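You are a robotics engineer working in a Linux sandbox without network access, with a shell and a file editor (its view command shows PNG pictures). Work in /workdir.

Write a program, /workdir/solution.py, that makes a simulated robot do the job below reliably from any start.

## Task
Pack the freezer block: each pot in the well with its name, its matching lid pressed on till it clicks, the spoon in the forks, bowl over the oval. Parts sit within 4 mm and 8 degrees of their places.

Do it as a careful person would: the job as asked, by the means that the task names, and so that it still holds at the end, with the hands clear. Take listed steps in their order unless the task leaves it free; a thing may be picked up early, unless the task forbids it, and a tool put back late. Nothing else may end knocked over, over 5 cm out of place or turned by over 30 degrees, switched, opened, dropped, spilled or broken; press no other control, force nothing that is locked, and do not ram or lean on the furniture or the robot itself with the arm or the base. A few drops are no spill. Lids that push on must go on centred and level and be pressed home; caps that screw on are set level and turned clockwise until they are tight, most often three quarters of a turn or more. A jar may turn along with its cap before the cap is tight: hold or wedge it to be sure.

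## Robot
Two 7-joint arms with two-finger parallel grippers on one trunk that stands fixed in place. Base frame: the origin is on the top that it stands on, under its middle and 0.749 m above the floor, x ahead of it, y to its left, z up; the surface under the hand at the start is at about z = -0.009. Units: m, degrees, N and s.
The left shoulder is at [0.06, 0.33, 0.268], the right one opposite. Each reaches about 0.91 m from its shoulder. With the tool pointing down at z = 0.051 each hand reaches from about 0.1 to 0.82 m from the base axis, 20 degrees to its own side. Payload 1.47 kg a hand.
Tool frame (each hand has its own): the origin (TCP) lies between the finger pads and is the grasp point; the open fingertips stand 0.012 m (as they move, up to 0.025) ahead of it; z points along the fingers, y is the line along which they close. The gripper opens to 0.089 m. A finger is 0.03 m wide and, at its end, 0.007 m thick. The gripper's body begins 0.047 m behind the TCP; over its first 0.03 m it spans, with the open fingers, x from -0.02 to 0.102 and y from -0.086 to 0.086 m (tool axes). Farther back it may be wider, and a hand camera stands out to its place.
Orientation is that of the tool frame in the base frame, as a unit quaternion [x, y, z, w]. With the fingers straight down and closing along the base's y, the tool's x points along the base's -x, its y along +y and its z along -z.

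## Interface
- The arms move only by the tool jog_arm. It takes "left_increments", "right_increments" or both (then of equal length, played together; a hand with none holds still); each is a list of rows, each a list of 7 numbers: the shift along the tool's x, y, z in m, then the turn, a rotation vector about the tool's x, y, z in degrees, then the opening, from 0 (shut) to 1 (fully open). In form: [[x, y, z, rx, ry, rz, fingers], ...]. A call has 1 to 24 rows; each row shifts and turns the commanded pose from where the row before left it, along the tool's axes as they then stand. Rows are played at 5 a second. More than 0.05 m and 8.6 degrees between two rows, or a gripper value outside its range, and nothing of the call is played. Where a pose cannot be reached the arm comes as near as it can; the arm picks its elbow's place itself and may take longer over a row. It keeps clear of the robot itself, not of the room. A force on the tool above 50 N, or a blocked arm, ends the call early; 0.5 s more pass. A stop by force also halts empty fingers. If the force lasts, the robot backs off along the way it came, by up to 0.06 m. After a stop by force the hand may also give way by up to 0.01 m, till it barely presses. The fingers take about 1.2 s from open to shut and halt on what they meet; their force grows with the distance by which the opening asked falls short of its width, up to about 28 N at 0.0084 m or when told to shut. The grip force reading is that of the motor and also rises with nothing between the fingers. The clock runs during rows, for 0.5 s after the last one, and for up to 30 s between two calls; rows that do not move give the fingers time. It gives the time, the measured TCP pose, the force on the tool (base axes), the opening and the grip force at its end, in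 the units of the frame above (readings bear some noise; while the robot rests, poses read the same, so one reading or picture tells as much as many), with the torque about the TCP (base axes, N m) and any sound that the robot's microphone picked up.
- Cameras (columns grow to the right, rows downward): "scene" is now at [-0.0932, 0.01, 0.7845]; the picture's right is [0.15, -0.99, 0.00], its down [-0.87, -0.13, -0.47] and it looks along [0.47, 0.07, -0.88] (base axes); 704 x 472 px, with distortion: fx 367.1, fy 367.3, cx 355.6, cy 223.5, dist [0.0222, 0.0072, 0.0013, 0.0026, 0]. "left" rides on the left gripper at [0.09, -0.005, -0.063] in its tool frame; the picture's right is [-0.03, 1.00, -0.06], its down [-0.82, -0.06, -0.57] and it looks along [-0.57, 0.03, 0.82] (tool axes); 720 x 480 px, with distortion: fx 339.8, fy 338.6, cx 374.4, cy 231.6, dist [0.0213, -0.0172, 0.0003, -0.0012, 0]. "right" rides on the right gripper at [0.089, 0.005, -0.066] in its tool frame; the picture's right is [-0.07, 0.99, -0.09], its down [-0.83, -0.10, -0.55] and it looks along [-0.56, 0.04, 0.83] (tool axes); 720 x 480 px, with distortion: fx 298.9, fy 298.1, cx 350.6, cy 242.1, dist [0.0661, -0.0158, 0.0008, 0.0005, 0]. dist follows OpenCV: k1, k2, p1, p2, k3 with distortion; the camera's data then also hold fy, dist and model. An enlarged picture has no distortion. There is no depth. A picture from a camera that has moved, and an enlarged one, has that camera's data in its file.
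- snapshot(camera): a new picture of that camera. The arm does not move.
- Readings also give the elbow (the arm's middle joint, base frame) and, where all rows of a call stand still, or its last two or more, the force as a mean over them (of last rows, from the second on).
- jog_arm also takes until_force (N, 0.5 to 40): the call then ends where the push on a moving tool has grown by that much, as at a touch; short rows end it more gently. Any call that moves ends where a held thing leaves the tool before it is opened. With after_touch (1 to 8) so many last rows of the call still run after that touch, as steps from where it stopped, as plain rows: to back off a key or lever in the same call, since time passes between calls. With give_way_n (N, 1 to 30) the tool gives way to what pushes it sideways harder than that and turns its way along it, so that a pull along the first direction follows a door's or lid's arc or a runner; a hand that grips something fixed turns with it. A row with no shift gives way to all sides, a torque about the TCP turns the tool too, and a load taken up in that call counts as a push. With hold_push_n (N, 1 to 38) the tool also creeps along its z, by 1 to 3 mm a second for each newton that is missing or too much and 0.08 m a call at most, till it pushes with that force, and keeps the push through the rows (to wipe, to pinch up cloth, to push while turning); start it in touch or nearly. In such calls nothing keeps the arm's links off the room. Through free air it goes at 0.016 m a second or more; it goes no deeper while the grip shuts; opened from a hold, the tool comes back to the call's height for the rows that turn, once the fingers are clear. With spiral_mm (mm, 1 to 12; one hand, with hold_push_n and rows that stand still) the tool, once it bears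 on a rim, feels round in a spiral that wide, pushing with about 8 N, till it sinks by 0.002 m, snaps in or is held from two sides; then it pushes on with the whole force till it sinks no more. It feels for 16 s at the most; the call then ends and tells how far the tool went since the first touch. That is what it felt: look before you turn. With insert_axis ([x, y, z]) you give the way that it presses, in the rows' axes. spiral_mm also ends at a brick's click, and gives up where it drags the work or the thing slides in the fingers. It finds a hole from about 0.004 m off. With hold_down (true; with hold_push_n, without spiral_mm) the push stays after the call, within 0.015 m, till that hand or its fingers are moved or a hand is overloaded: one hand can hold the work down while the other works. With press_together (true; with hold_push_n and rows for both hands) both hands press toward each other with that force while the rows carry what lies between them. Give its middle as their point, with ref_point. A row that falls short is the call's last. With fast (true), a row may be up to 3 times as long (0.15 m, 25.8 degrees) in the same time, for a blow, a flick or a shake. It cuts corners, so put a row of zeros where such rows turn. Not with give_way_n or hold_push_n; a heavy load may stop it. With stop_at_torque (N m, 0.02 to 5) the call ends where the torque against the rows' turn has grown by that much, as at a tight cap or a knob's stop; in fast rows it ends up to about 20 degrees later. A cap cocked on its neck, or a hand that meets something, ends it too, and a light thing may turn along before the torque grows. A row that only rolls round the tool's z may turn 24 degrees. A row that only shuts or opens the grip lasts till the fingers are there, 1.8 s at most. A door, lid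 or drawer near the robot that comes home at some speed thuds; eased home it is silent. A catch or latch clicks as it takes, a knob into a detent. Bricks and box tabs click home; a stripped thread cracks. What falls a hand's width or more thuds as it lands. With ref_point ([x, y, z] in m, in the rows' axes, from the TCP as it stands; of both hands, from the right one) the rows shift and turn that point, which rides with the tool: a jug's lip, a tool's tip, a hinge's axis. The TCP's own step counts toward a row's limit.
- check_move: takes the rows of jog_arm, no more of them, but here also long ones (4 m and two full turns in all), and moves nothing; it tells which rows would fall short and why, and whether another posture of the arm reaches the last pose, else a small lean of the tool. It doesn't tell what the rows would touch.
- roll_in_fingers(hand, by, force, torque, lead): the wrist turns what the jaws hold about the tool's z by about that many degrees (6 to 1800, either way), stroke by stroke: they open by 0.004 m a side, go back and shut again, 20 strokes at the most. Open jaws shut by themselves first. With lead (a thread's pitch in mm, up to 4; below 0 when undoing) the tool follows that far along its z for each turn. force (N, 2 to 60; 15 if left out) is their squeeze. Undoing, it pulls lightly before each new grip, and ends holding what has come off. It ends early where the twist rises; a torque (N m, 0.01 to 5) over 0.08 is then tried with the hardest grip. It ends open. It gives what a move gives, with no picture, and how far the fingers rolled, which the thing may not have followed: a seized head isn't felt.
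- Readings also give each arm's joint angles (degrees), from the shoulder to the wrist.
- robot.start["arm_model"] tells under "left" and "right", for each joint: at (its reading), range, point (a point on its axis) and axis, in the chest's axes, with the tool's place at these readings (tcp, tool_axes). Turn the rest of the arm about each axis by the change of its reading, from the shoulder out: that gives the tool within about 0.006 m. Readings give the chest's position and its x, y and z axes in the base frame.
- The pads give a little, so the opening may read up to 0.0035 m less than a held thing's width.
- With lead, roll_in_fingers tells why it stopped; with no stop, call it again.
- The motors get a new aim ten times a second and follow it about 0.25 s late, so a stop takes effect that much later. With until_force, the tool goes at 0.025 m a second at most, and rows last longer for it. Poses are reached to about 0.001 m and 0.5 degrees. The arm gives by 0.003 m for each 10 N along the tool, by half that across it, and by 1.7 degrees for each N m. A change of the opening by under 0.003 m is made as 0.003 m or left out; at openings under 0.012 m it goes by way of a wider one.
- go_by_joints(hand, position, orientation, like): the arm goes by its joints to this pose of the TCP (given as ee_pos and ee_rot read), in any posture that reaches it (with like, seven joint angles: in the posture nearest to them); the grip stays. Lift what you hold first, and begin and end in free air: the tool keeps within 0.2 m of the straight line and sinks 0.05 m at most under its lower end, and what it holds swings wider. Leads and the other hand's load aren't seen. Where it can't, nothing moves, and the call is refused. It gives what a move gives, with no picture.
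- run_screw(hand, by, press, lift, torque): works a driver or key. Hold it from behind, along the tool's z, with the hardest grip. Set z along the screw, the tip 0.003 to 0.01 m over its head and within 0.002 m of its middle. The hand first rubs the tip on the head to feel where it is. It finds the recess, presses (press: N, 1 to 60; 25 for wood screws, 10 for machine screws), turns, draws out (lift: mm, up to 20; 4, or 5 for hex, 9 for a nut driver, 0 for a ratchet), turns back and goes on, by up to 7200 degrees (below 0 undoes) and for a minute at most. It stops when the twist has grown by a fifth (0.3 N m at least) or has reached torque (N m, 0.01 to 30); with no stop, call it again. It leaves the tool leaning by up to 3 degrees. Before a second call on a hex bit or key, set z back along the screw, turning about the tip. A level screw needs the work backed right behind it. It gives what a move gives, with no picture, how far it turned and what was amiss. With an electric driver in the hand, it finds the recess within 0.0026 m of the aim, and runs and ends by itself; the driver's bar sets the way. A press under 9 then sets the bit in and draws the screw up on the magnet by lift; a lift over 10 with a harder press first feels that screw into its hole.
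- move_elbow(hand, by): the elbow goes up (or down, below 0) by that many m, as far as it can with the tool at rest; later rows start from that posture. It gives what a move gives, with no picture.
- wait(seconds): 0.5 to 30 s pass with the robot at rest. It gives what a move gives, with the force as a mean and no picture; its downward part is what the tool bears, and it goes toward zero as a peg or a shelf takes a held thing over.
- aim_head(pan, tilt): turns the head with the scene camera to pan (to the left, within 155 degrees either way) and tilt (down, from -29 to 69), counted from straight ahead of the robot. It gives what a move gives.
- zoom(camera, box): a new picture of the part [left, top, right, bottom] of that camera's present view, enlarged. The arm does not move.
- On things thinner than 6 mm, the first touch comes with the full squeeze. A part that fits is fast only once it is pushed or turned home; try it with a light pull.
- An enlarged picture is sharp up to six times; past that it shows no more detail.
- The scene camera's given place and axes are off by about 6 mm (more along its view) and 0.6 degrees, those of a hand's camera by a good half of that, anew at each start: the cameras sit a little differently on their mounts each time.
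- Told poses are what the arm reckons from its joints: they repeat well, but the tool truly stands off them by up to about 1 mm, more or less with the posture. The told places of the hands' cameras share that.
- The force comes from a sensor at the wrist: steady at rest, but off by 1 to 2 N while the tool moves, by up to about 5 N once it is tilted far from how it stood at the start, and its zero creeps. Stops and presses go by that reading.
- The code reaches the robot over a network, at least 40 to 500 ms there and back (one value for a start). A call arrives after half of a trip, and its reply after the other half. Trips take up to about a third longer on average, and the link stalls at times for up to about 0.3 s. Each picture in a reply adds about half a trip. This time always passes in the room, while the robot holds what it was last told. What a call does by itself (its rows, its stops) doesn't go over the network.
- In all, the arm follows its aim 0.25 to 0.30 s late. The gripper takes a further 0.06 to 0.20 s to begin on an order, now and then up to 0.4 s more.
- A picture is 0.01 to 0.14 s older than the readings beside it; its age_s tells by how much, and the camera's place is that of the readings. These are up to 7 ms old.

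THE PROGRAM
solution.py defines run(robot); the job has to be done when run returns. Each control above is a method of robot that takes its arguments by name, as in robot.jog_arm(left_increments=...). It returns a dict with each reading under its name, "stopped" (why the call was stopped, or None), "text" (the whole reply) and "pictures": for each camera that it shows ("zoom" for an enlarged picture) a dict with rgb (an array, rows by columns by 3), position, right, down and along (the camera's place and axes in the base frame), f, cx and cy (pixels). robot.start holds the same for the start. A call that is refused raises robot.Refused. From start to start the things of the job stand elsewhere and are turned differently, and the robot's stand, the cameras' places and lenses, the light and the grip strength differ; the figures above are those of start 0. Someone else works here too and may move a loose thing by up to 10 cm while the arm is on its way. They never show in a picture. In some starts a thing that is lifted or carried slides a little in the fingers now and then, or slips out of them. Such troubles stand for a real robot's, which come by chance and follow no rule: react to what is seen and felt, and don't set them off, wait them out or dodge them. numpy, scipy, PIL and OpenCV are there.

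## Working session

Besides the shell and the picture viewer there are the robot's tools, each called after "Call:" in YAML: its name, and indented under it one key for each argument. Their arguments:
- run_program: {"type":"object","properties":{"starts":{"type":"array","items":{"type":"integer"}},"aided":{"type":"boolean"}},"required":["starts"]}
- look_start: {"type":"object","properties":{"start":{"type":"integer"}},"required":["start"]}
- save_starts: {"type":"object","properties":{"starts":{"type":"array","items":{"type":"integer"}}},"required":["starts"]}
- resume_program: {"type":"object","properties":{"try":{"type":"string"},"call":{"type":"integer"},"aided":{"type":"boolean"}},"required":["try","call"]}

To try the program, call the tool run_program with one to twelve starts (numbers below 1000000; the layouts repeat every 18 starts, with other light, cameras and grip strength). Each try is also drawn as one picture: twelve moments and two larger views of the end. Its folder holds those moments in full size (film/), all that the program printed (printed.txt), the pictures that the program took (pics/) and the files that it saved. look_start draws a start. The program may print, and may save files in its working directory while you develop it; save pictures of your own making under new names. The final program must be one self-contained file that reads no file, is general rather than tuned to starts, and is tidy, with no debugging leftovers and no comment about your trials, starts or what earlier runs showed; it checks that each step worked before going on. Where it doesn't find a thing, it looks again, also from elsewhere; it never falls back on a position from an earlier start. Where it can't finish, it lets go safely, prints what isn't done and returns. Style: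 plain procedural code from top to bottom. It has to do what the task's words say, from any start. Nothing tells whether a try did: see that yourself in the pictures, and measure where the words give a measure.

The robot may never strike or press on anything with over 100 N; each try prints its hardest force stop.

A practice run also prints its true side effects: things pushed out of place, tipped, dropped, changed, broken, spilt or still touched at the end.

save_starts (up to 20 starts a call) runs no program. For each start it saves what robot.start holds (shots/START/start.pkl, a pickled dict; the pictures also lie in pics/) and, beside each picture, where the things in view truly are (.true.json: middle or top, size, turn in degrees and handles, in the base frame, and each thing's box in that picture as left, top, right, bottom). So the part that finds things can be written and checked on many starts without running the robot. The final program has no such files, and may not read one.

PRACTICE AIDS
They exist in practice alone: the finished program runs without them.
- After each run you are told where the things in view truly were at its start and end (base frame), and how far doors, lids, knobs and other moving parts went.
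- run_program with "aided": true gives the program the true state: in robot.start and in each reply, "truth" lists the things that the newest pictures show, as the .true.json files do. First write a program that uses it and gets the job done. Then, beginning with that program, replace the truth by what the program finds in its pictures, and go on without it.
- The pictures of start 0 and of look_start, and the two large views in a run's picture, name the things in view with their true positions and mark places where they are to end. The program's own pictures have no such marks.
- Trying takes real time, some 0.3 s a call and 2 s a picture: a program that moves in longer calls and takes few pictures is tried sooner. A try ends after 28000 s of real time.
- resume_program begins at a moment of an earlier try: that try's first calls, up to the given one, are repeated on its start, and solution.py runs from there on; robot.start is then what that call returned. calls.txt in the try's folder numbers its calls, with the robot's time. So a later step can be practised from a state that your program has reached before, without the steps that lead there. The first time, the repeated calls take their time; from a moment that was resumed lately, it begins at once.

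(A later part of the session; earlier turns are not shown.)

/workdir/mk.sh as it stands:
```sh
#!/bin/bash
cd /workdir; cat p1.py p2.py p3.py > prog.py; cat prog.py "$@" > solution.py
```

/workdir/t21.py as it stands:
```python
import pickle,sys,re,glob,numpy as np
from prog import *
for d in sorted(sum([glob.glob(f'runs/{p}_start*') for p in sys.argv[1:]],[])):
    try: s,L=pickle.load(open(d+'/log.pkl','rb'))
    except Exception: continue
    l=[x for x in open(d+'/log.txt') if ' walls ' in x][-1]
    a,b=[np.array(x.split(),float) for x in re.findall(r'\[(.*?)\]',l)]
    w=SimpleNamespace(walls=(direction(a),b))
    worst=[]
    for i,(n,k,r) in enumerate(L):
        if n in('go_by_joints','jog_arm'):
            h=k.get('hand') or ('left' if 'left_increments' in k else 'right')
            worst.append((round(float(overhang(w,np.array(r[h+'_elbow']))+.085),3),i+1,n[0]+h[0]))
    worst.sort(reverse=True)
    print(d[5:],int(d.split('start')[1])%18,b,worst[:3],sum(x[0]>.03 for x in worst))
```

Call:
run_program:
  starts: [72,79,80,81,83,90]
  aided: false

```text
start 72: the program ran to its end; ended at 620 s after 432 calls; force stops 0; side effects: none; picture: runs/038_start72/film.png
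truly, at the start (base frame, m): freezer block middle [0.314, 0.151, 0.01], turned -89.0 degrees; carrot pot middle [0.552, 0.25, 0.014], turned -111.0 degrees; pea pot middle [0.47, 0.12, 0.014], turned -115.0 degrees; beetroot pot middle [0.423, 0.397, 0.014], turned 172.0 degrees; pumpkin pot middle [0.085, 0.18, 0.014], turned 24.0 degrees; tomato pot middle [0.284, 0.523, 0.014], turned 6.0 degrees; lentil pot middle [0.606, 0.313, 0.014], turned 15.0 degrees; weaning spoon middle [0.262, -0.243, -0.002], turned 0.0 degrees; orange pot lid middle [0.112, 0.005, -0.003], turned -178.0 degrees; green pot lid middle [0.381, -0.1, -0.003], turned -21.0 degrees; purple pot lid middle [0.492, -0.196, -0.003], turned -132.0 degrees; yellow pot lid middle [0.25, -0.329, -0.003], turned -137.0 degrees; red pot lid middle [0.327, -0.356, -0.003], turned -17.0 degrees; brown pot lid middle [0.118, -0.186, -0.003], turned 172.0 degrees
truly, at the end (base frame, m): freezer block middle [0.311, 0.15, 0.01], turned -89.0 degrees; carrot pot middle [0.374, 0.232, 0.022], turned -155.0 degrees; pea pot middle [0.375, 0.15, 0.022], turned -110.0 degrees; beetroot pot middle [0.376, 0.071, 0.022], turned 112.0 degrees; pumpkin pot middle [0.29, 0.232, 0.022], turned 42.0 degrees; tomato pot middle [0.291, 0.151, 0.022], turned -66.0 degrees; lentil pot middle [0.293, 0.068, 0.022], turned 4.0 degrees; weaning spoon middle [0.226, 0.149, 0.022], turned -89.0 degrees; orange pot lid middle [0.374, 0.232, 0.046], turned -121.0 degrees; green pot lid middle [0.375, 0.15, 0.046], turned -19.0 degrees; purple pot lid middle [0.376, 0.071, 0.046], turned -100.0 degrees; yellow pot lid middle [0.29, 0.232, 0.046], turned -74.0 degrees; red pot lid middle [0.291, 0.151, 0.046], turned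 40.0 degrees; brown pot lid middle [0.293, 0.068, 0.046], turned -153.0 degrees
The freezer block is packed.
calls 427 cpu 48

start 79: the program ran to its end; ended at 629 s after 392 calls; force stops 0; side effects: none; picture: runs/038_start79/film.png
truly, at the start (base frame, m): freezer block middle [0.266, -0.197, 0.011], turned 147.0 degrees; carrot pot middle [0.221, 0.063, 0.015], turned -51.0 degrees; pea pot middle [0.469, 0.074, 0.015], turned 152.0 degrees; beetroot pot middle [0.153, 0.033, 0.015], turned 145.0 degrees; pumpkin pot middle [0.381, -0.009, 0.015], turned 56.0 degrees; tomato pot middle [0.221, 0.19, 0.015], turned -75.0 degrees; lentil pot middle [0.409, 0.187, 0.015], turned 11.0 degrees; weaning spoon middle [0.518, -0.581, -0.001], turned 127.0 degrees; orange pot lid middle [0.379, -0.642, -0.002], turned -101.0 degrees; green pot lid middle [0.473, -0.148, -0.002], turned 58.0 degrees; purple pot lid middle [0.568, -0.283, -0.002], turned -104.0 degrees; red pot lid middle [0.396, -0.463, -0.002], turned 94.0 degrees; brown pot lid middle [0.61, -0.431, -0.002], turned -168.0 degrees; desk calendar middle [0.654, 0.34, 0.061], turned -88.0 degrees
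truly, at the end (base frame, m): freezer block middle [0.264, -0.198, 0.011], turned 148.0 degrees; carrot pot middle [0.299, -0.292, 0.023], turned -115.0 degrees; pea pot middle [0.232, -0.251, 0.023], turned 118.0 degrees; beetroot pot middle [0.165, -0.207, 0.023], turned 128.0 degrees; pumpkin pot middle [0.343, -0.223, 0.023], turned 24.0 degrees; tomato pot middle [0.276, -0.181, 0.023], turned -111.0 degrees; lentil pot middle [0.208, -0.138, 0.023], turned -32.0 degrees; weaning spoon middle [0.308, -0.126, 0.023], turned 148.0 degrees; orange pot lid middle [0.299, -0.292, 0.046], turned -55.0 degrees; green pot lid middle [0.232, -0.251, 0.046], turned 28.0 degrees; purple pot lid middle [0.165, -0.207, 0.046], turned -47.0 degrees; yellow pot lid middle [0.343, -0.223, 0.046], turned -171.0 degrees; red pot lid middle [0.276, -0.181, 0.046], turned 141.0 degrees; brown pot lid middle [0.208, -0.138, 0.046], turned -138.0 degrees
The freezer block is packed.
calls 392 cpu 47

start 80: the program ran to its end; ended at 630 s after 399 calls; force stops 0; side effects: none; picture: runs/038_start80/film.png
truly, at the start (base frame, m): freezer block middle [0.338, 0.263, 0.012], turned -82.0 degrees; pea pot middle [0.153, 0.255, 0.016], turned -19.0 degrees; beetroot pot middle [0.497, 0.378, 0.016], turned -85.0 degrees; pumpkin pot middle [0.357, 0.604, 0.016], turned 79.0 degrees; tomato pot middle [0.552, 0.264, 0.016], turned -104.0 degrees; lentil pot middle [0.549, 0.497, 0.016], turned 71.0 degrees; weaning spoon middle [0.506, -0.142, 0.0], turned 117.0 degrees; orange pot lid middle [0.172, -0.074, -0.002], turned -150.0 degrees; green pot lid middle [0.278, 0.009, -0.002], turned -158.0 degrees; purple pot lid middle [0.516, 0.072,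 -0.002], turned 172.0 degrees; yellow pot lid middle [0.103, 0.037, -0.002], turned 3.0 degrees; red pot lid middle [0.512, 0.208, -0.002], turned -36.0 degrees; brown pot lid middle [0.485, -0.001, -0.002], turned -39.0 degrees; desk calendar middle [0.629, 0.739, 0.056], turned -37.0 degrees
truly, at the end (base frame, m): freezer block middle [0.338, 0.262, 0.012], turned -83.0 degrees; carrot pot middle [0.393, 0.354, 0.025], turned -18.0 degrees; pea pot middle [0.404, 0.27, 0.025], turned -58.0 degrees; beetroot pot middle [0.415, 0.186, 0.025], turned -113.0 degrees; pumpkin pot middle [0.306, 0.344, 0.025], turned 55.0 degrees; tomato pot middle [0.317, 0.258, 0.025], turned -112.0 degrees; lentil pot middle [0.328, 0.176, 0.025], turned 13.0 degrees; weaning spoon middle [0.249, 0.251, 0.025], turned -83.0 degrees; orange pot lid middle [0.393, 0.354, 0.049], turned -119.0 degrees; green pot lid middle [0.404, 0.27, 0.049], turned -118.0 degrees; purple pot lid middle [0.415, 0.186, 0.049], turned 178.0 degrees; yellow pot lid middle [0.306, 0.344, 0.049], turned 43.0 degrees; red pot lid middle [0.317, 0.258, 0.049], turned -34.0 degrees; brown pot lid middle [0.328, 0.176, 0.049], turned -14.0 degrees
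The freezer block is packed.
calls 399 cpu 47

start 81: the program ran to its end; ended at 558 s after 376 calls; force stops 0; side effects: none; picture: runs/038_start81/film.png
truly, at the start (base frame, m): freezer block middle [0.356, -0.235, 0.015], turned -94.0 degrees; carrot pot middle [0.514, -0.211, 0.02], turned -156.0 degrees; pea pot middle [0.677, -0.074, 0.02], turned -108.0 degrees; beetroot pot middle [0.099, 0.07, 0.02], turned -159.0 degrees; pumpkin pot middle [0.161, -0.106, 0.02], turned 94.0 degrees; tomato pot middle [0.459, 0.017, 0.02], turned -168.0 degrees; lentil pot middle [0.355, 0.037, 0.02], turned 144.0 degrees; weaning spoon middle [0.485, -0.718, 0.002], turned 79.0 degrees; orange pot lid middle [0.39, -0.589, 0.001], turned -146.0 degrees; green pot lid middle [0.372, -0.416, 0.001], turned 51.0 degrees; purple pot lid middle [0.174, -0.227, 0.001], turned 134.0 degrees; brown pot lid middle [0.517, -0.382, 0.001], turned -98.0 degrees
truly, at the end (base frame, m): freezer block middle [0.356, -0.235, 0.015], turned -94.0 degrees; carrot pot middle [0.43, -0.153, 0.028], turned -127.0 degrees; pea pot middle [0.424, -0.239, 0.028], turned -115.0 degrees; beetroot pot middle [0.418, -0.326, 0.028], turned 136.0 degrees; pumpkin pot middle [0.342, -0.147, 0.028], turned 61.0 degrees; tomato pot middle [0.336, -0.234, 0.028], turned 175.0 degrees; lentil pot middle [0.329, -0.319, 0.028], turned 97.0 degrees; weaning spoon middle [0.267, -0.228, 0.028], turned -94.0 degrees; orange pot lid middle [0.43, -0.153, 0.053], turned -62.0 degrees; green pot lid middle [0.424, -0.239, 0.053], turned 73.0 degrees; purple pot lid middle [0.418, -0.326, 0.053], turned 85.0 degrees; yellow pot lid middle [0.342, -0.147, 0.053], turned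 114.0 degrees; red pot lid middle [0.336, -0.234, 0.053], turned 171.0 degrees; brown pot lid middle [0.329, -0.319, 0.053], turned -84.0 degrees
The beetroot pot slipped out of the fingers.
The freezer block is packed.
calls 376 cpu 45

start 83: the program ran to its end; ended at 611 s after 363 calls; force stops 0; side effects: none; picture: runs/038_start83/film.png
truly, at the start (base frame, m): freezer block middle [0.387, 0.029, 0.015], turned 137.0 degrees; carrot pot middle [0.584, 0.248, 0.019], turned 178.0 degrees; pea pot middle [0.389, 0.482, 0.019], turned 129.0 degrees; beetroot pot middle [0.277, 0.432, 0.019], turned -48.0 degrees; pumpkin pot middle [0.551, 0.356, 0.019], turned 160.0 degrees; tomato pot middle [0.471, 0.198, 0.019], turned -38.0 degrees; lentil pot middle [0.54, 0.116, 0.019], turned 111.0 degrees; weaning spoon middle [-0.072, -0.12, 0.004], turned -15.0 degrees; orange pot lid middle [0.23, 0.19, 0.003], turned 33.0 degrees; green pot lid middle [0.237, -0.074, 0.003], turned 170.0 degrees; purple pot lid middle [0.09, 0.116, 0.003], turned -29.0 degrees; yellow pot lid middle [0.138, -0.028, 0.003], turned 90.0 degrees; red pot lid middle [0.365, -0.16, 0.003], turned 122.0 degrees; brown pot lid middle [0.281, -0.329, 0.003], turned -59.0 degrees
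truly, at the end (base frame, m): freezer block middle [0.386, 0.029, 0.015], turned 138.0 degrees; carrot pot middle [0.403, -0.066, 0.027], turned 134.0 degrees; pea pot middle [0.347, -0.016, 0.027], turned 56.0 degrees; beetroot pot middle [0.29, 0.037, 0.027], turned -91.0 degrees; pumpkin pot middle [0.457, -0.01, 0.027], turned 113.0 degrees; tomato pot middle [0.4, 0.042, 0.027], turned -54.0 degrees; lentil pot middle [0.344, 0.094, 0.027], turned 90.0 degrees; weaning spoon middle [0.441, 0.088, 0.027], turned 137.0 degrees; orange pot lid middle [0.403, -0.066, 0.049], turned -25.0 degrees; green pot lid middle [0.347, -0.016, 0.049], turned 156.0 degrees; purple pot lid middle [0.29, 0.037, 0.049], turned -83.0 degrees; yellow pot lid middle [0.457, -0.01, 0.049], turned 127.0 degrees; red pot lid middle [0.4, 0.042, 0.049], turned 141.0 degrees; brown pot lid middle [0.344, 0.094, 0.049], turned -26.0 degrees
The freezer block is packed.
calls 363 cpu 45

start 90: the program ran to its end; ended at 605 s after 410 calls; force stops 0; side effects: none; picture: runs/038_start90/film.png
truly, at the start (base frame, m): freezer block middle [0.314, 0.151, 0.01], turned -89.0 degrees; carrot pot middle [0.552, 0.25, 0.014], turned -111.0 degrees; pea pot middle [0.47, 0.12, 0.014], turned -115.0 degrees; beetroot pot middle [0.423, 0.397, 0.014], turned 172.0 degrees; pumpkin pot middle [0.085, 0.18, 0.014], turned 24.0 degrees; lentil pot middle [0.606, 0.313, 0.014], turned 15.0 degrees; weaning spoon middle [0.262, -0.243, -0.002], turned 0.0 degrees; orange pot lid middle [0.112, 0.005, -0.003], turned -178.0 degrees; green pot lid middle [0.381, -0.1, -0.003], turned -21.0 degrees; purple pot lid middle [0.492, -0.196, -0.003], turned -132.0 degrees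; yellow pot lid middle [0.25, -0.329, -0.003], turned -137.0 degrees; red pot lid middle [0.327, -0.356, -0.003], turned -17.0 degrees; brown pot lid middle [0.118, -0.186, -0.003], turned 172.0 degrees; desk calendar middle [0.671, 0.569, 0.056], turned -40.0 degrees
truly, at the end (base frame, m): freezer block middle [0.311, 0.15, 0.01], turned -89.0 degrees; carrot pot middle [0.373, 0.231, 0.022], turned -170.0 degrees; pea pot middle [0.375, 0.15, 0.022], turned -112.0 degrees; beetroot pot middle [0.376, 0.07, 0.022], turned 110.0 degrees; pumpkin pot middle [0.29, 0.231, 0.022], turned 57.0 degrees; tomato pot middle [0.291, 0.15, 0.022], turned -55.0 degrees; lentil pot middle [0.293, 0.067, 0.022], turned -29.0 degrees; weaning spoon middle [0.226, 0.148, 0.022], turned -89.0 degrees; orange pot lid middle [0.373, 0.231, 0.046], turned -115.0 degrees; green pot lid middle [0.375, 0.15, 0.046], turned -16.0 degrees; purple pot lid middle [0.376, 0.07, 0.046], turned -66.0 degrees; yellow pot lid middle [0.29, 0.231, 0.046], turned -76.0 degrees; red pot lid middle [0.291, 0.15, 0.046], turned 43.0 degrees; brown pot lid middle [0.293, 0.067, 0.046], turned -158.0 degrees
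The freezer block is packed.
calls 406 cpu 49
```

```bash
cd /workdir; OMP_NUM_THREADS=1 python t21.py 038; for d in runs/038*; do echo "$d snaps $(grep -c 'HEARD.*snap' $d/log.txt) blocked $(grep -c blocked $d/log.txt) thud $(grep -c thud $d/log.txt)"; done; python story.py 038_start{72,79,80,81,83,90} | sed -E 's/(REFUSED|SWING)@[0-9]+ ?//g' | cut -c1-160; ./mk.sh; cp solution.py final_039.py; wc -l solution.py; tail -22 solution.py; grep -cE "open\(|truth|pickle|imwrite" solution.py
```

```text
038_start72 0 [0.71 0.93 0.5 ] [(0.017, 106, 'gr'), (0.003, 79, 'gr'), (-0.007, 105, 'gr')] 0
038_start79 7 [0.75 0.84 0.43] [(0.009, 183, 'gl'), (0.004, 101, 'gl'), (0.003, 182, 'gl')] 0
038_start80 8 [0.77 0.45 0.97] [(-0.017, 396, 'gr'), (-0.018, 95, 'gr'), (-0.018, 26, 'gr')] 0
038_start81 9 [0.78 0.43 0.86] [(0.039, 64, 'gl'), (0.03, 73, 'gl'), (0.026, 63, 'gl')] 1
038_start83 11 [0.61 0.9  0.38] [(0.049, 333, 'gr'), (0.043, 335, 'gr'), (0.038, 334, 'gr')] 4
038_start90 0 [0.71 0.93 0.49] [(0.027, 87, 'gr'), (0.003, 86, 'gr'), (-0.005, 88, 'gr')] 0
runs/038_start72 snaps 6 blocked 0 thud 0
runs/038_start79 snaps 6 blocked 0 thud 0
runs/038_start80 snaps 6 blocked 0 thud 0
runs/038_start81 snaps 6 blocked 0 thud 0
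runs/038_start83 snaps 6 blocked 0 thud 0
runs/038_start90 snaps 6 blocked 0 thud 0
== 038_start72
PACKED pea pot | Pl0
PACKED pumpkin pot | Pl-20
PACKED lentil lid | Pl-20
== 038_start79
PACKED pumpkin lid | Pr-10 MOVED pickF Pr-20 pickF Pr-20
== 038_start80
PACKED tomato lid | Pl0 MOVED pickF Pl0
== 038_start81
PACKED beetroot pot | Pr0 MOVED pickF Pr0 SLIP
== 038_start83
== 038_start90
PACKED pea pot | Pl0
PACKED tomato pot | Pl0 MOVED pickF Pl-10
PACKED pumpkin pot | Pl-20
PACKED lentil lid | Pl-20
1747 solution.py
        things=[new_thing(*part) for part in [*product(("pot", "lid"), FOODS), ("spoon", "pink")]])
    w.aim = {hand: measured(w, hand) for hand in SHOULDERS}
    return w


def run(robot):
    w = new_world(robot)
    try:
        look_round(w)
        if any(calibrate(w) for _ in range(3)):
            pack_all(w)
        else:
            print("The freezer block was not found.")
    except robot.Refused as refusal:
        print("A call was refused:", refusal)
    for hand in SHOULDERS:
        if holding(w, hand):
            lower(w, hand)
        let_go(w, hand)
    park_both(w)
    left = [name_of(thing) for thing in w.things if not thing.packed]
    print("Not done: " + ", ".join(left) if left else "The freezer block is packed.")
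0
```

```bash
cd /workdir && grep -B5 -A7 "left the tool" runs/038_start81/log.txt | cut -c1-190; cmp solution.py final_039.py && echo clean
```

```text
148 190s PLAN beetroot pot ('right', [75.73, 0.35, 0.05, -65.73, 0.0, 0.0, 0.0])
149 190s   track beetroot pot [145.3, 5.3, 20.4] tilt 0.0 0.03
151 192s   track beetroot pot [145.4, 5.5, 20.4] tilt 0.0 0.03
152 195s    move True {'until_force': 6} right [145.4, 5.4, 48.9] w66.0 F[0.3, 0.2, -0.2] J[71, -2, 5, 154, 0, 28, 66] off [-0.0, -0.1, -0.4]
153 197s   pick True right [145.5, 5.5, 49.2] w52.8 F[-0.1, 0.2, 0.6] J[71, -2, 5, 154, 0, 28, 66]
156 200s    STOP stopped in row 10 (right hand): the held thing left the tool; the commanded pose is now the measured one
156 200s    move False {} right [292.8, 92.7, 63.1] w45.5 F[0.1, -0.4, 0.4] J[65, 17, -4, 125, 2, 38, 62] off [-123.6, 417.9, -25.9]
157 200s   held [-22.3, -0.2, 42.1] change [-22.2, -0.1, 13.3] 0.4 beetroot pot [270.3, 93.6, 21.1] tilt 0.0 0.04
161 209s   held [-23.4, 0.1, 42.7] change [-1.1, 0.3, 0.6] 0.1 beetroot pot [416.2, -323.9, 60.2] tilt 0.3 0.03
161 209s   block True [379.4, -237.1, 21.4] -94.23
162 211s    move True {'until_force': 8} right [427.1, -347.7, 93.1] w45.5 F[0.3, 0.2, -0.9] J[27, -7, -30, 148, -6, 38, 68] off [0.5, 0.1, 0.3]
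163 214s    move False {'until_force': 9, 'give_way_n': 2} right [426.8, -347.2, 71.3] w45.2 F[-0.5, -0.1, 0.6] J[28, -3, -31, 149, -2, 33, 66] off [0.1, 0.6, 4.7]
163 214s   insert True off seat [0.2, 0.6, -0.3]
clean
```

Call:
run_program:
  starts: [1008,2017,3027,4037,5047,6057,7066,8075,9085,10094,11104,12113]
  aided: false

```text
start 1008: the program ran to its end; ended at 823 s after 532 calls; force stops 0; side effects: none; picture: runs/039_start1008/film.png
truly, at the start (base frame, m): freezer block middle [0.314, 0.151, 0.01], turned -89.0 degrees; carrot pot middle [0.552, 0.25, 0.014], turned -111.0 degrees; pea pot middle [0.47, 0.12, 0.014], turned -115.0 degrees; beetroot pot middle [0.423, 0.397, 0.014], turned 172.0 degrees; pumpkin pot middle [0.085, 0.18, 0.014], turned 24.0 degrees; tomato pot middle [0.284, 0.523, 0.014], turned 6.0 degrees; lentil pot middle [0.606, 0.313, 0.014], turned 15.0 degrees; weaning spoon middle [0.262, -0.243, -0.002], turned 0.0 degrees; orange pot lid middle [0.112, 0.005, -0.003], turned -178.0 degrees; green pot lid middle [0.381, -0.1, -0.003], turned -21.0 degrees; purple pot lid middle [0.492, -0.196, -0.003], turned -132.0 degrees; yellow pot lid middle [0.25, -0.329, -0.003], turned -137.0 degrees; red pot lid middle [0.327, -0.356, -0.003], turned -17.0 degrees; brown pot lid middle [0.118, -0.186, -0.003], turned 172.0 degrees
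truly, at the end (base frame, m): freezer block middle [0.313, 0.15, 0.01], turned -90.0 degrees; carrot pot middle [0.376, 0.231, 0.022], turned -166.0 degrees; pea pot middle [0.376, 0.149, 0.022], turned -109.0 degrees; beetroot pot middle [0.377, 0.07, 0.022], turned 110.0 degrees; pumpkin pot middle [0.292, 0.232, 0.022], turned -117.0 degrees; tomato pot middle [0.293, 0.15, 0.022], turned -73.0 degrees; lentil pot middle [0.293, 0.068, 0.022], turned -39.0 degrees; weaning spoon middle [0.227, 0.15, 0.022], turned -89.0 degrees; orange pot lid middle [0.376, 0.231, 0.046], turned -117.0 degrees; green pot lid middle [0.376, 0.149, 0.046], turned -20.0 degrees; purple pot lid middle [0.377, 0.07, 0.046], turned -71.0 degrees; yellow pot lid middle [0.292, 0.232, 0.046], turned -73.0 degrees; red pot lid middle [0.293, 0.15, 0.046], turned 60.0 degrees; brown pot lid middle [0.293, 0.068, 0.046], turned -152.0 degrees
The pumpkin pot slipped out of the fingers.
The lentil pot slipped out of the fingers.
The freezer block is packed.

start 2017: the program ran to its end; ended at 659 s after 441 calls; force stops 0; side effects: none; picture: runs/039_start2017/film.png
truly, at the start (base frame, m): freezer block middle [0.35, 0.057, 0.017], turned -90.0 degrees; carrot pot middle [0.531, 0.15, 0.021], turned -57.0 degrees; pea pot middle [0.171, 0.152, 0.021], turned 120.0 degrees; beetroot pot middle [0.457, 0.235, 0.021], turned 14.0 degrees; pumpkin pot middle [0.297, 0.341, 0.021], turned -150.0 degrees; tomato pot middle [0.258, 0.427, 0.021], turned -138.0 degrees; lentil pot middle [0.486, 0.376, 0.021], turned 124.0 degrees; weaning spoon middle [0.322, -0.217, 0.006], turned 84.0 degrees; orange pot lid middle [0.256, -0.122, 0.005], turned 152.0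 degrees; green pot lid middle [0.545, -0.341, 0.005], turned 140.0 degrees; purple pot lid middle [0.466, -0.136, 0.005], turned -162.0 degrees; yellow pot lid middle [0.137, 0.023, 0.005], turned 157.0 degrees; red pot lid middle [0.245, -0.215, 0.005], turned -87.0 degrees; brown pot lid middle [0.597, 0.006, 0.005], turned 140.0 degrees
truly, at the end (base frame, m): freezer block middle [0.349, 0.058, 0.017], turned -90.0 degrees; carrot pot middle [0.408, 0.134, 0.029], turned -68.0 degrees; pea pot middle [0.408, 0.059, 0.029], turned 91.0 degrees; beetroot pot middle [0.408, -0.016, 0.029], turned -23.0 degrees; pumpkin pot middle [0.331, 0.134, 0.029], turned 171.0 degrees; tomato pot middle [0.331, 0.058, 0.029], turned 163.0 degrees; lentil pot middle [0.33, -0.018, 0.029], turned 70.0 degrees; weaning spoon middle [0.27, 0.058, 0.029], turned -90.0 degrees; orange pot lid middle [0.408, 0.134, 0.051], turned -145.0 degrees; green pot lid middle [0.408, 0.059, 0.051], turned -133.0 degrees; purple pot lid middle [0.408, -0.016, 0.051], turned -105.0 degrees; yellow pot lid middle [0.331, 0.134, 0.051], turned -179.0 degrees; red pot lid middle [0.331, 0.058, 0.051], turned -51.0 degrees; brown pot lid middle [0.33, -0.018, 0.051], turned 119.0 degrees
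The lentil pot slipped out of the fingers.
The carrot lid slipped out of the fingers.
The spoon slipped out of the fingers.
The spoon slipped out of the fingers.
The freezer block is packed.

start 3027: the program ran to its end; ended at 569 s after 353 calls; force stops 0; side effects: none; picture: runs/039_start3027/film.png
truly, at the start (base frame, m): freezer block middle [0.32, 0.098, 0.012], turned -86.0 degrees; carrot pot middle [0.111, 0.171, 0.017], turned 40.0 degrees; pea pot middle [0.252, 0.492, 0.017], turned -69.0 degrees; beetroot pot middle [0.298, 0.412, 0.017], turned 90.0 degrees; pumpkin pot middle [0.531, 0.325, 0.017], turned 14.0 degrees; tomato pot middle [0.211, 0.29, 0.017], turned 107.0 degrees; lentil pot middle [0.526, 0.171, 0.017], turned 162.0 degrees; weaning spoon middle [0.284, -0.321, 0.0], turned -91.0 degrees; orange pot lid middle [0.118, -0.07, -0.001], turned -155.0 degrees; green pot lid middle [0.393, -0.128, -0.001], turned 98.0 degrees; purple pot lid middle [0.469, 0.069, -0.001], turned -18.0 degrees; yellow pot lid middle [0.451, -0.261, -0.001], turned -45.0 degrees; red pot lid middle [0.613, -0.146, -0.001], turned 67.0 degrees; brown pot lid middle [0.57, 0.032, -0.001], turned -100.0 degrees
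truly, at the end (base frame, m): freezer block middle [0.32, 0.098, 0.012], turned -86.0 degrees; carrot pot middle [0.379, 0.184, 0.025], turned 17.0 degrees; pea pot middle [0.385, 0.102, 0.025], turned -142.0 degrees; beetroot pot middle [0.39, 0.019, 0.025], turned 21.0 degrees; pumpkin pot middle [0.295, 0.18, 0.025], turned -28.0 degrees; tomato pot middle [0.3, 0.097, 0.025], turned 101.0 degrees; lentil pot middle [0.305, 0.013, 0.025], turned 142.0 degrees; weaning spoon middle [0.234, 0.093, 0.025], turned -86.0 degrees; orange pot lid middle [0.379, 0.184, 0.049], turned -152.0 degrees; green pot lid middle [0.385, 0.102, 0.049], turned 106.0 degrees; purple pot lid middle [0.39, 0.019, 0.049], turned -63.0 degrees; yellow pot lid middle [0.295, 0.18, 0.049], turned -43.0 degrees; red pot lid middle [0.3, 0.097, 0.049], turned 102.0 degrees; brown pot lid middle [0.305, 0.013, 0.049], turned -122.0 degrees
The freezer block is packed.

start 4037: the program ran to its end; ended at 677 s after 378 calls; force stops 0; side effects: none; picture: runs/039_start4037/film.png
truly, at the start (base frame, m): freezer block middle [0.209, -0.091, 0.017], turned -110.0 degrees; carrot pot middle [0.138, 0.17, 0.021], turned 19.0 degrees; pea pot middle [0.446, 0.251, 0.021], turned 177.0 degrees; beetroot pot middle [0.422, -0.059, 0.021], turned -72.0 degrees; pumpkin pot middle [0.323, 0.085, 0.021], turned 171.0 degrees; tomato pot middle [0.551, 0.027, 0.021], turned -55.0 degrees; lentil pot middle [0.405, 0.057, 0.021], turned 167.0 degrees; weaning spoon middle [0.303, -0.505, 0.006], turned -78.0 degrees; orange pot lid middle [0.488, -0.33, 0.005], turned -44.0 degrees; green pot lid middle [0.158, -0.466, 0.005], turned -79.0 degrees; purple pot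 lid middle [0.398, -0.512, 0.005], turned 99.0 degrees; yellow pot lid middle [0.433, -0.184, 0.005], turned -17.0 degrees; red pot lid middle [0.358, -0.316, 0.005], turned -32.0 degrees; brown pot lid middle [0.293, -0.379, 0.005], turned -126.0 degrees
truly, at the end (base frame, m): freezer block middle [0.204, -0.082, 0.017], turned -111.0 degrees; carrot pot middle [0.287, -0.032, 0.029], turned -15.0 degrees; pea pot middle [0.259, -0.103, 0.029], turned 128.0 degrees; beetroot pot middle [0.232, -0.174, 0.029], turned -95.0 degrees; pumpkin pot middle [0.214, -0.004, 0.029], turned 174.0 degrees; tomato pot middle [0.186, -0.075, 0.029], turned -67.0 degrees; lentil pot middle [0.159, -0.146, 0.029], turned 131.0 degrees; weaning spoon middle [0.129, -0.054, 0.029], turned -112.0 degrees; orange pot lid middle [0.287, -0.032, 0.051], turned 10.0 degrees; green pot lid middle [0.259, -0.103, 0.051], turned 19.0 degrees; purple pot lid middle [0.232, -0.174, 0.051], turned 164.0 degrees; yellow pot lid middle [0.214, -0.004, 0.051], turned 19.0 degrees; red pot lid middle [0.186, -0.075, 0.051], turned 7.0 degrees; brown pot lid middle [0.159, -0.146, 0.051], turned -87.0 degrees
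The freezer block is packed.

start 5047: the program ran to its end; ended at 594 s after 358 calls; force stops 0; side effects: none; picture: runs/039_start5047/film.png
truly, at the start (base frame, m): freezer block middle [0.266, -0.197, 0.011], turned 147.0 degrees; carrot pot middle [0.221, 0.063, 0.015], turned -51.0 degrees; pea pot middle [0.469, 0.074, 0.015], turned 152.0 degrees; beetroot pot middle [0.153, 0.033, 0.015], turned 145.0 degrees; pumpkin pot middle [0.381, -0.009, 0.015], turned 56.0 degrees; tomato pot middle [0.221, 0.19, 0.015], turned -75.0 degrees; lentil pot middle [0.409, 0.187, 0.015], turned 11.0 degrees; weaning spoon middle [0.518, -0.581, -0.001], turned 127.0 degrees; orange pot lid middle [0.379, -0.642, -0.002], turned -101.0 degrees; green pot lid middle [0.473, -0.148, -0.002], turned 58.0 degrees; purple pot lid middle [0.568, -0.283, -0.002], turned -104.0 degrees; yellow pot lid middle [0.164, -0.473, -0.002], turned 65.0 degrees; red pot lid middle [0.396, -0.463, -0.002], turned 94.0 degrees; brown pot lid middle [0.61, -0.431, -0.002], turned -168.0 degrees
truly, at the end (base frame, m): freezer block middle [0.267, -0.197, 0.011], turned 147.0 degrees; carrot pot middle [0.3, -0.291, 0.023], turned -113.0 degrees; pea pot middle [0.233, -0.25, 0.023], turned 106.0 degrees; beetroot pot middle [0.167, -0.205, 0.023], turned 168.0 degrees; pumpkin pot middle [0.345, -0.223, 0.023], turned 22.0 degrees; tomato pot middle [0.278, -0.18, 0.023], turned -112.0 degrees; lentil pot middle [0.212, -0.137, 0.023], turned -31.0 degrees; weaning spoon middle [0.313, -0.127, 0.023], turned 147.0 degrees; orange pot lid middle [0.3, -0.291, 0.046], turned -59.0 degrees; green pot lid middle [0.233, -0.25, 0.046], turned 13.0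 degrees; purple pot lid middle [0.167, -0.205, 0.046], turned -48.0 degrees; yellow pot lid middle [0.345, -0.223, 0.046], turned 140.0 degrees; red pot lid middle [0.278, -0.18, 0.046], turned 146.0 degrees; brown pot lid middle [0.212, -0.137, 0.046], turned -137.0 degrees
The freezer block is packed.

start 6057: the program ran to its end; ended at 611 s after 430 calls; force stops 0; side effects: none; picture: runs/039_start6057/film.png
truly, at the start (base frame, m): freezer block middle [0.356, -0.235, 0.015], turned -94.0 degrees; carrot pot middle [0.514, -0.211, 0.02], turned -156.0 degrees; pea pot middle [0.677, -0.074, 0.02], turned -108.0 degrees; beetroot pot middle [0.099, 0.07, 0.02], turned -159.0 degrees; pumpkin pot middle [0.161, -0.106, 0.02], turned 94.0 degrees; tomato pot middle [0.459, 0.017, 0.02], turned -168.0 degrees; lentil pot middle [0.355, 0.037, 0.02], turned 144.0 degrees; weaning spoon middle [0.485, -0.718, 0.002], turned 79.0 degrees; orange pot lid middle [0.39, -0.589, 0.001], turned -146.0 degrees; green pot lid middle [0.372, -0.416, 0.001], turned 51.0 degrees; purple pot lid middle [0.174, -0.227, 0.001], turned 134.0 degrees; yellow pot lid middle [0.131, -0.42, 0.001], turned 19.0 degrees; red pot lid middle [0.252, -0.563, 0.001], turned 72.0 degrees; brown pot lid middle [0.517, -0.382, 0.001], turned -98.0 degrees
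truly, at the end (base frame, m): freezer block middle [0.356, -0.235, 0.015], turned -94.0 degrees; carrot pot middle [0.431, -0.154, 0.028], turned -116.0 degrees; pea pot middle [0.424, -0.239, 0.028], turned -115.0 degrees; beetroot pot middle [0.418, -0.326, 0.028], turned 109.0 degrees; pumpkin pot middle [0.342, -0.147, 0.028], turned 118.0 degrees; tomato pot middle [0.336, -0.234, 0.028], turned 167.0 degrees; lentil pot middle [0.33, -0.319, 0.028], turned 112.0 degrees; weaning spoon middle [0.267, -0.228, 0.028], turned -94.0 degrees; orange pot lid middle [0.431, -0.154, 0.053], turned -64.0 degrees; green pot lid middle [0.424, -0.239, 0.053], turned 80.0 degrees; purple pot lid middle [0.418, -0.326, 0.053], turned 97.0 degrees; yellow pot lid middle [0.342, -0.147, 0.053], turned 107.0 degrees; red pot lid middle [0.336, -0.234, 0.053], turned 140.0 degrees; brown pot lid middle [0.33, -0.319, 0.053], turned -44.0 degrees
The lentil pot slipped out of the fingers.
The pea lid slipped out of the fingers.
The freezer block is packed.

start 7066: the program ran to its end; ended at 549 s after 359 calls; force stops 0; side effects: none; picture: runs/039_start7066/film.png
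truly, at the start (base frame, m): freezer block middle [0.237, -0.001, 0.017], turned 91.0 degrees; carrot pot middle [0.271, 0.295, 0.022], turned 2.0 degrees; pea pot middle [0.409, 0.158, 0.022], turned -58.0 degrees; beetroot pot middle [0.472, 0.059, 0.022], turned -78.0 degrees; pumpkin pot middle [0.2, 0.195, 0.022], turned -146.0 degrees; tomato pot middle [0.314, 0.188, 0.022], turned -55.0 degrees; lentil pot middle [0.388, 0.284, 0.022], turned -32.0 degrees; weaning spoon middle [0.389, -0.374, 0.005], turned 153.0 degrees; orange pot lid middle [0.51, -0.159, 0.004], turned 146.0 degrees; green pot lid middle [0.162, -0.228, 0.004], turned -102.0 degrees; purple pot lid middle [0.276, -0.251, 0.004], turned -85.0 degrees; yellow pot lid middle [0.464, -0.235, 0.004], turned -130.0 degrees; red pot lid middle [0.399, -0.094, 0.004], turned -39.0 degrees; brown pot lid middle [0.482, -0.024, 0.004], turned 152.0 degrees
truly, at the end (base frame, m): freezer block middle [0.238, -0.001, 0.017], turned 91.0 degrees; carrot pot middle [0.174, -0.087, 0.031], turned -58.0 degrees; pea pot middle [0.172, -0.003, 0.031], turned -103.0 degrees; beetroot pot middle [0.17, 0.083, 0.031], turned -47.0 degrees; pumpkin pot middle [0.262, -0.085, 0.031], turned -179.0 degrees; tomato pot middle [0.26, 0.001, 0.031], turned -67.0 degrees; lentil pot middle [0.258, 0.085, 0.031], turned -46.0 degrees; weaning spoon middle [0.328, 0.001, 0.031], turned 91.0 degrees; orange pot lid middle [0.174, -0.087, 0.055], turned -153.0 degrees; green pot lid middle [0.172, -0.003, 0.055], turned -101.0 degrees; purple pot lid middle [0.17, 0.083, 0.055], turned -69.0 degrees; yellow pot lid middle [0.262, -0.085, 0.055], turned -127.0 degrees; red pot lid middle [0.26, 0.001, 0.055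], turned -9.0 degrees; brown pot lid middle [0.258, 0.085, 0.055], turned -175.0 degrees
The freezer block is packed.

start 8075: the program ran to its end; ended at 753 s after 488 calls; force stops 0; side effects: none; picture: runs/039_start8075/film.png
truly, at the start (base frame, m): freezer block middle [0.387, 0.029, 0.015], turned 137.0 degrees; carrot pot middle [0.584, 0.248, 0.019], turned 177.0 degrees; pea pot middle [0.389, 0.482, 0.019], turned 129.0 degrees; beetroot pot middle [0.277, 0.432, 0.019], turned -48.0 degrees; pumpkin pot middle [0.551, 0.356, 0.019], turned 160.0 degrees; tomato pot middle [0.471, 0.198, 0.019], turned -38.0 degrees; lentil pot middle [0.54, 0.116, 0.019], turned 111.0 degrees; weaning spoon middle [-0.072, -0.12, 0.004], turned -15.0 degrees; orange pot lid middle [0.23, 0.19, 0.003], turned 33.0 degrees; green pot lid middle [0.237, -0.074, 0.003], turned 170.0 degrees; purple pot lid middle [0.09, 0.116, 0.003], turned -29.0 degrees; yellow pot lid middle [0.138, -0.028, 0.003], turned 90.0 degrees; red pot lid middle [0.365, -0.16, 0.003], turned 122.0 degrees; brown pot lid middle [0.281, -0.329, 0.003], turned -59.0 degrees
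truly, at the end (base frame, m): freezer block middle [0.366, 0.025, 0.015], turned 137.0 degrees; carrot pot middle [0.383, -0.07, 0.027], turned 146.0 degrees; pea pot middle [0.326, -0.019, 0.027], turned 58.0 degrees; beetroot pot middle [0.27, 0.034, 0.027], turned -112.0 degrees; pumpkin pot middle [0.436, -0.013, 0.027], turned 123.0 degrees; tomato pot middle [0.38, 0.039, 0.027], turned -56.0 degrees; lentil pot middle [0.323, 0.091, 0.027], turned 128.0 degrees; weaning spoon middle [0.42, 0.084, 0.027], turned 137.0 degrees; orange pot lid middle [0.383, -0.07, 0.049], turned -37.0 degrees; green pot lid middle [0.326, -0.019, 0.049], turned 155.0 degrees; purple pot lid middle [0.27, 0.034, 0.049], turned -62.0 degrees; yellow pot lid middle [0.436, -0.013, 0.049], turned 145.0 degrees; red pot lid middle [0.38, 0.039, 0.049], turned 124.0 degrees; brown pot lid middle [0.323, 0.091, 0.049], turned -31.0 degrees
The pumpkin lid slipped out of the fingers.
The lentil lid slipped out of the fingers.
The freezer block is packed.

start 9085: the program ran to its end; ended at 639 s after 369 calls; force stops 0; side effects: none; picture: runs/039_start9085/film.png
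truly, at the start (base frame, m): freezer block middle [0.286, -0.137, 0.015], turned 164.0 degrees; carrot pot middle [0.218, 0.07, 0.02], turned -5.0 degrees; pea pot middle [0.288, 0.046, 0.02], turned -77.0 degrees; beetroot pot middle [-0.002, 0.124, 0.02], turned -166.0 degrees; pumpkin pot middle [0.349, 0.233, 0.02], turned -22.0 degrees; tomato pot middle [0.244, 0.23, 0.02], turned 33.0 degrees; lentil pot middle [0.388, 0.085, 0.02], turned -133.0 degrees; weaning spoon middle [-0.053, -0.441, 0.004], turned 1.0 degrees; orange pot lid middle [-0.051, -0.234, 0.003], turned -76.0 degrees; green pot lid middle [0.324, -0.499, 0.003], turned 34.0 degrees; purple pot lid middle [0.04, -0.131, 0.003], turned 31.0 degrees; yellow pot lid middle [0.119, -0.528, 0.003], turned 109.0 degrees; red pot lid middle [0.264, -0.352, 0.003], turned -146.0 degrees; brown pot lid middle [0.47, -0.406, 0.003], turned 14.0 degrees; desk calendar middle [0.615, 0.342, 0.058], turned -110.0 degrees
truly, at the end (base frame, m): freezer block middle [0.286, -0.137, 0.015], turned 164.0 degrees; carrot pot middle [0.345, -0.217, 0.028], turned -48.0 degrees; pea pot middle [0.27, -0.196, 0.028], turned -92.0 degrees; beetroot pot middle [0.194, -0.173, 0.028], turned -87.0 degrees; pumpkin pot middle [0.369, -0.139, 0.028], turned -60.0 degrees; tomato pot middle [0.293, -0.118, 0.028], turned 3.0 degrees; lentil pot middle [0.216, -0.095, 0.028], turned -166.0 degrees; weaning spoon middle [0.31, -0.057, 0.028], turned 164.0 degrees; orange pot lid middle [0.345, -0.217, 0.051], turned 175.0 degrees; green pot lid middle [0.27, -0.196, 0.051], turned 100.0 degrees; purple pot lid middle [0.194, -0.173, 0.051], turned 15.0 degrees; yellow pot lid middle [0.369, -0.139, 0.051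], turned -140.0 degrees; red pot lid middle [0.293, -0.118, 0.051], turned -100.0 degrees; brown pot lid middle [0.216, -0.095, 0.051], turned 69.0 degrees
The freezer block is packed.

start 10094: the program ran to its end; ended at 590 s after 394 calls; force stops 0; side effects: none; picture: runs/039_start10094/film.png
truly, at the start (base frame, m): freezer block middle [0.391, -0.058, 0.011], turned -75.0 degrees; carrot pot middle [0.155, 0.178, 0.016], turned 113.0 degrees; pea pot middle [0.449, 0.148, 0.016], turned 98.0 degrees; beetroot pot middle [0.259, 0.359, 0.016], turned 136.0 degrees; pumpkin pot middle [0.302, 0.145, 0.016], turned -116.0 degrees; tomato pot middle [0.599, 0.174, 0.016], turned 98.0 degrees; lentil pot middle [0.425, 0.211, 0.016], turned -30.0 degrees; weaning spoon middle [0.528, -0.445, 0.0], turned -80.0 degrees; orange pot lid middle [0.291, -0.266, -0.001], turned 6.0 degrees; green pot lid middle [0.613, -0.24, -0.001], turned -129.0 degrees; purple pot lid middle [0.546, -0.029, -0.001], turned 10.0 degrees; yellow pot lid middle [0.183, -0.138, -0.001], turned -142.0 degrees; red pot lid middle [0.372, -0.504, -0.001], turned 175.0 degrees; brown pot lid middle [0.431, -0.307, -0.001], turned 113.0 degrees
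truly, at the end (base frame, m): freezer block middle [0.386, -0.056, 0.011], turned -75.0 degrees; carrot pot middle [0.426, 0.04, 0.024], turned 102.0 degrees; pea pot middle [0.447, -0.039, 0.024], turned 83.0 degrees; beetroot pot middle [0.469, -0.117, 0.024], turned 83.0 degrees; pumpkin pot middle [0.345, 0.017, 0.024], turned -117.0 degrees; tomato pot middle [0.367, -0.061, 0.024], turned 73.0 degrees; lentil pot middle [0.388, -0.14, 0.024], turned -40.0 degrees; weaning spoon middle [0.303, -0.078, 0.024], turned -75.0 degrees; orange pot lid middle [0.426, 0.04, 0.048], turned 42.0 degrees; green pot lid middle [0.447, -0.039, 0.048], turned -70.0 degrees; purple pot lid middle [0.469, -0.117, 0.048], turned 48.0 degrees; yellow pot lid middle [0.345, 0.017, 0.048], turned -112.0 degrees; red pot lid middle [0.367, -0.061, 0.048], turned -95.0 degrees; brown pot lid middle [0.388, -0.14, 0.048], turned 156.0 degrees
The tomato pot slipped out of the fingers.
The carrot lid slipped out of the fingers.
The freezer block is packed.

start 11104: the program ran to its end; ended at 618 s after 408 calls; force stops 0; side effects: none; picture: runs/039_start11104/film.png
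truly, at the start (base frame, m): freezer block middle [0.361, -0.074, 0.018], turned -86.0 degrees; carrot pot middle [0.585, 0.056, 0.022], turned 18.0 degrees; pea pot middle [0.206, 0.105, 0.022], turned -105.0 degrees; beetroot pot middle [0.319, 0.16, 0.022], turned 169.0 degrees; pumpkin pot middle [0.536, -0.045, 0.022], turned -17.0 degrees; tomato pot middle [0.216, -0.088, 0.022], turned 153.0 degrees; lentil pot middle [0.367, 0.313, 0.022], turned -60.0 degrees; weaning spoon middle [0.512, -0.442, 0.006], turned 74.0 degrees; orange pot lid middle [0.358, -0.527, 0.005], turned -179.0 degrees; green pot lid middle [0.179, -0.241, 0.005], turned -110.0 degrees; yellow pot lid middle [0.392, -0.364, 0.005], turned -153.0 degrees; red pot lid middle [0.537, -0.116, 0.005], turned -70.0 degrees; brown pot lid middle [0.544, -0.23, 0.005], turned 174.0 degrees
truly, at the end (base frame, m): freezer block middle [0.359, -0.076, 0.018], turned -86.0 degrees; carrot pot middle [0.416, 0.009, 0.03], turned -4.0 degrees; pea pot middle [0.422, -0.072, 0.03], turned -144.0 degrees; beetroot pot middle [0.428, -0.151, 0.03], turned 143.0 degrees; pumpkin pot middle [0.334, 0.003, 0.03], turned -24.0 degrees; tomato pot middle [0.34, -0.077, 0.03], turned 139.0 degrees; lentil pot middle [0.345, -0.157, 0.03], turned -146.0 degrees; weaning spoon middle [0.275, -0.081, 0.03], turned -87.0 degrees; orange pot lid middle [0.416, 0.009, 0.054], turned -88.0 degrees; green pot lid middle [0.422, -0.072, 0.054], turned -90.0 degrees; purple pot lid middle [0.428, -0.151, 0.054], turned 153.0 degrees; yellow pot lid middle [0.334, 0.003, 0.054], turned -93.0 degrees; red pot lid middle [0.34, -0.077, 0.054], turned -54.0 degrees; brown pot lid middle [0.345, -0.157, 0.054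], turned -164.0 degrees
The carrot lid slipped out of the fingers.
The freezer block is packed.

start 12113: the program ran to its end; ended at 658 s after 387 calls; force stops 0; side effects: none; picture: runs/039_start12113/film.png
truly, at the start (base frame, m): freezer block middle [0.384, 0.01, 0.011], turned -85.0 degrees; carrot pot middle [0.572, -0.05, 0.016], turned -115.0 degrees; pea pot middle [0.073, 0.229, 0.016], turned 156.0 degrees; beetroot pot middle [0.218, -0.084, 0.016], turned 154.0 degrees; pumpkin pot middle [0.318, 0.381, 0.016], turned 162.0 degrees; tomato pot middle [0.46, 0.271, 0.016], turned -4.0 degrees; lentil pot middle [0.23, 0.245, 0.016], turned -172.0 degrees; weaning spoon middle [0.399, -0.243, -0.001], turned 81.0 degrees; orange pot lid middle [0.295, -0.217, -0.002], turned -157.0 degrees; green pot lid middle [0.612, -0.134, -0.002], turned 99.0 degrees; purple pot lid middle [0.388, -0.468, -0.002], turned -93.0 degrees; yellow pot lid middle [0.592, -0.23, -0.002], turned -156.0 degrees; red pot lid middle [0.14, 0.033, -0.002], turned 105.0 degrees; brown pot lid middle [0.139, -0.251, -0.002], turned -97.0 degrees
truly, at the end (base frame, m): freezer block middle [0.384, 0.009, 0.011], turned -85.0 degrees; carrot pot middle [0.444, 0.102, 0.025], turned -122.0 degrees; pea pot middle [0.451, 0.015, 0.025], turned -155.0 degrees; beetroot pot middle [0.458, -0.07, 0.025], turned 175.0 degrees; pumpkin pot middle [0.356, 0.094, 0.025], turned 106.0 degrees; tomato pot middle [0.363, 0.009, 0.025], turned -47.0 degrees; lentil pot middle [0.37, -0.079, 0.025], turned 179.0 degrees; weaning spoon middle [0.293, 0.003, 0.025], turned -85.0 degrees; orange pot lid middle [0.444, 0.102, 0.049], turned -126.0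 degrees; green pot lid middle [0.451, 0.015, 0.049], turned 132.0 degrees; purple pot lid middle [0.458, -0.07, 0.049], turned -14.0 degrees; yellow pot lid middle [0.356, 0.094, 0.049], turned -112.0 degrees; red pot lid middle [0.363, 0.009, 0.049], turned 111.0 degrees; brown pot lid middle [0.37, -0.079, 0.049], turned -79.0 degrees
The pumpkin lid slipped out of the fingers.
The freezer block is packed.
```

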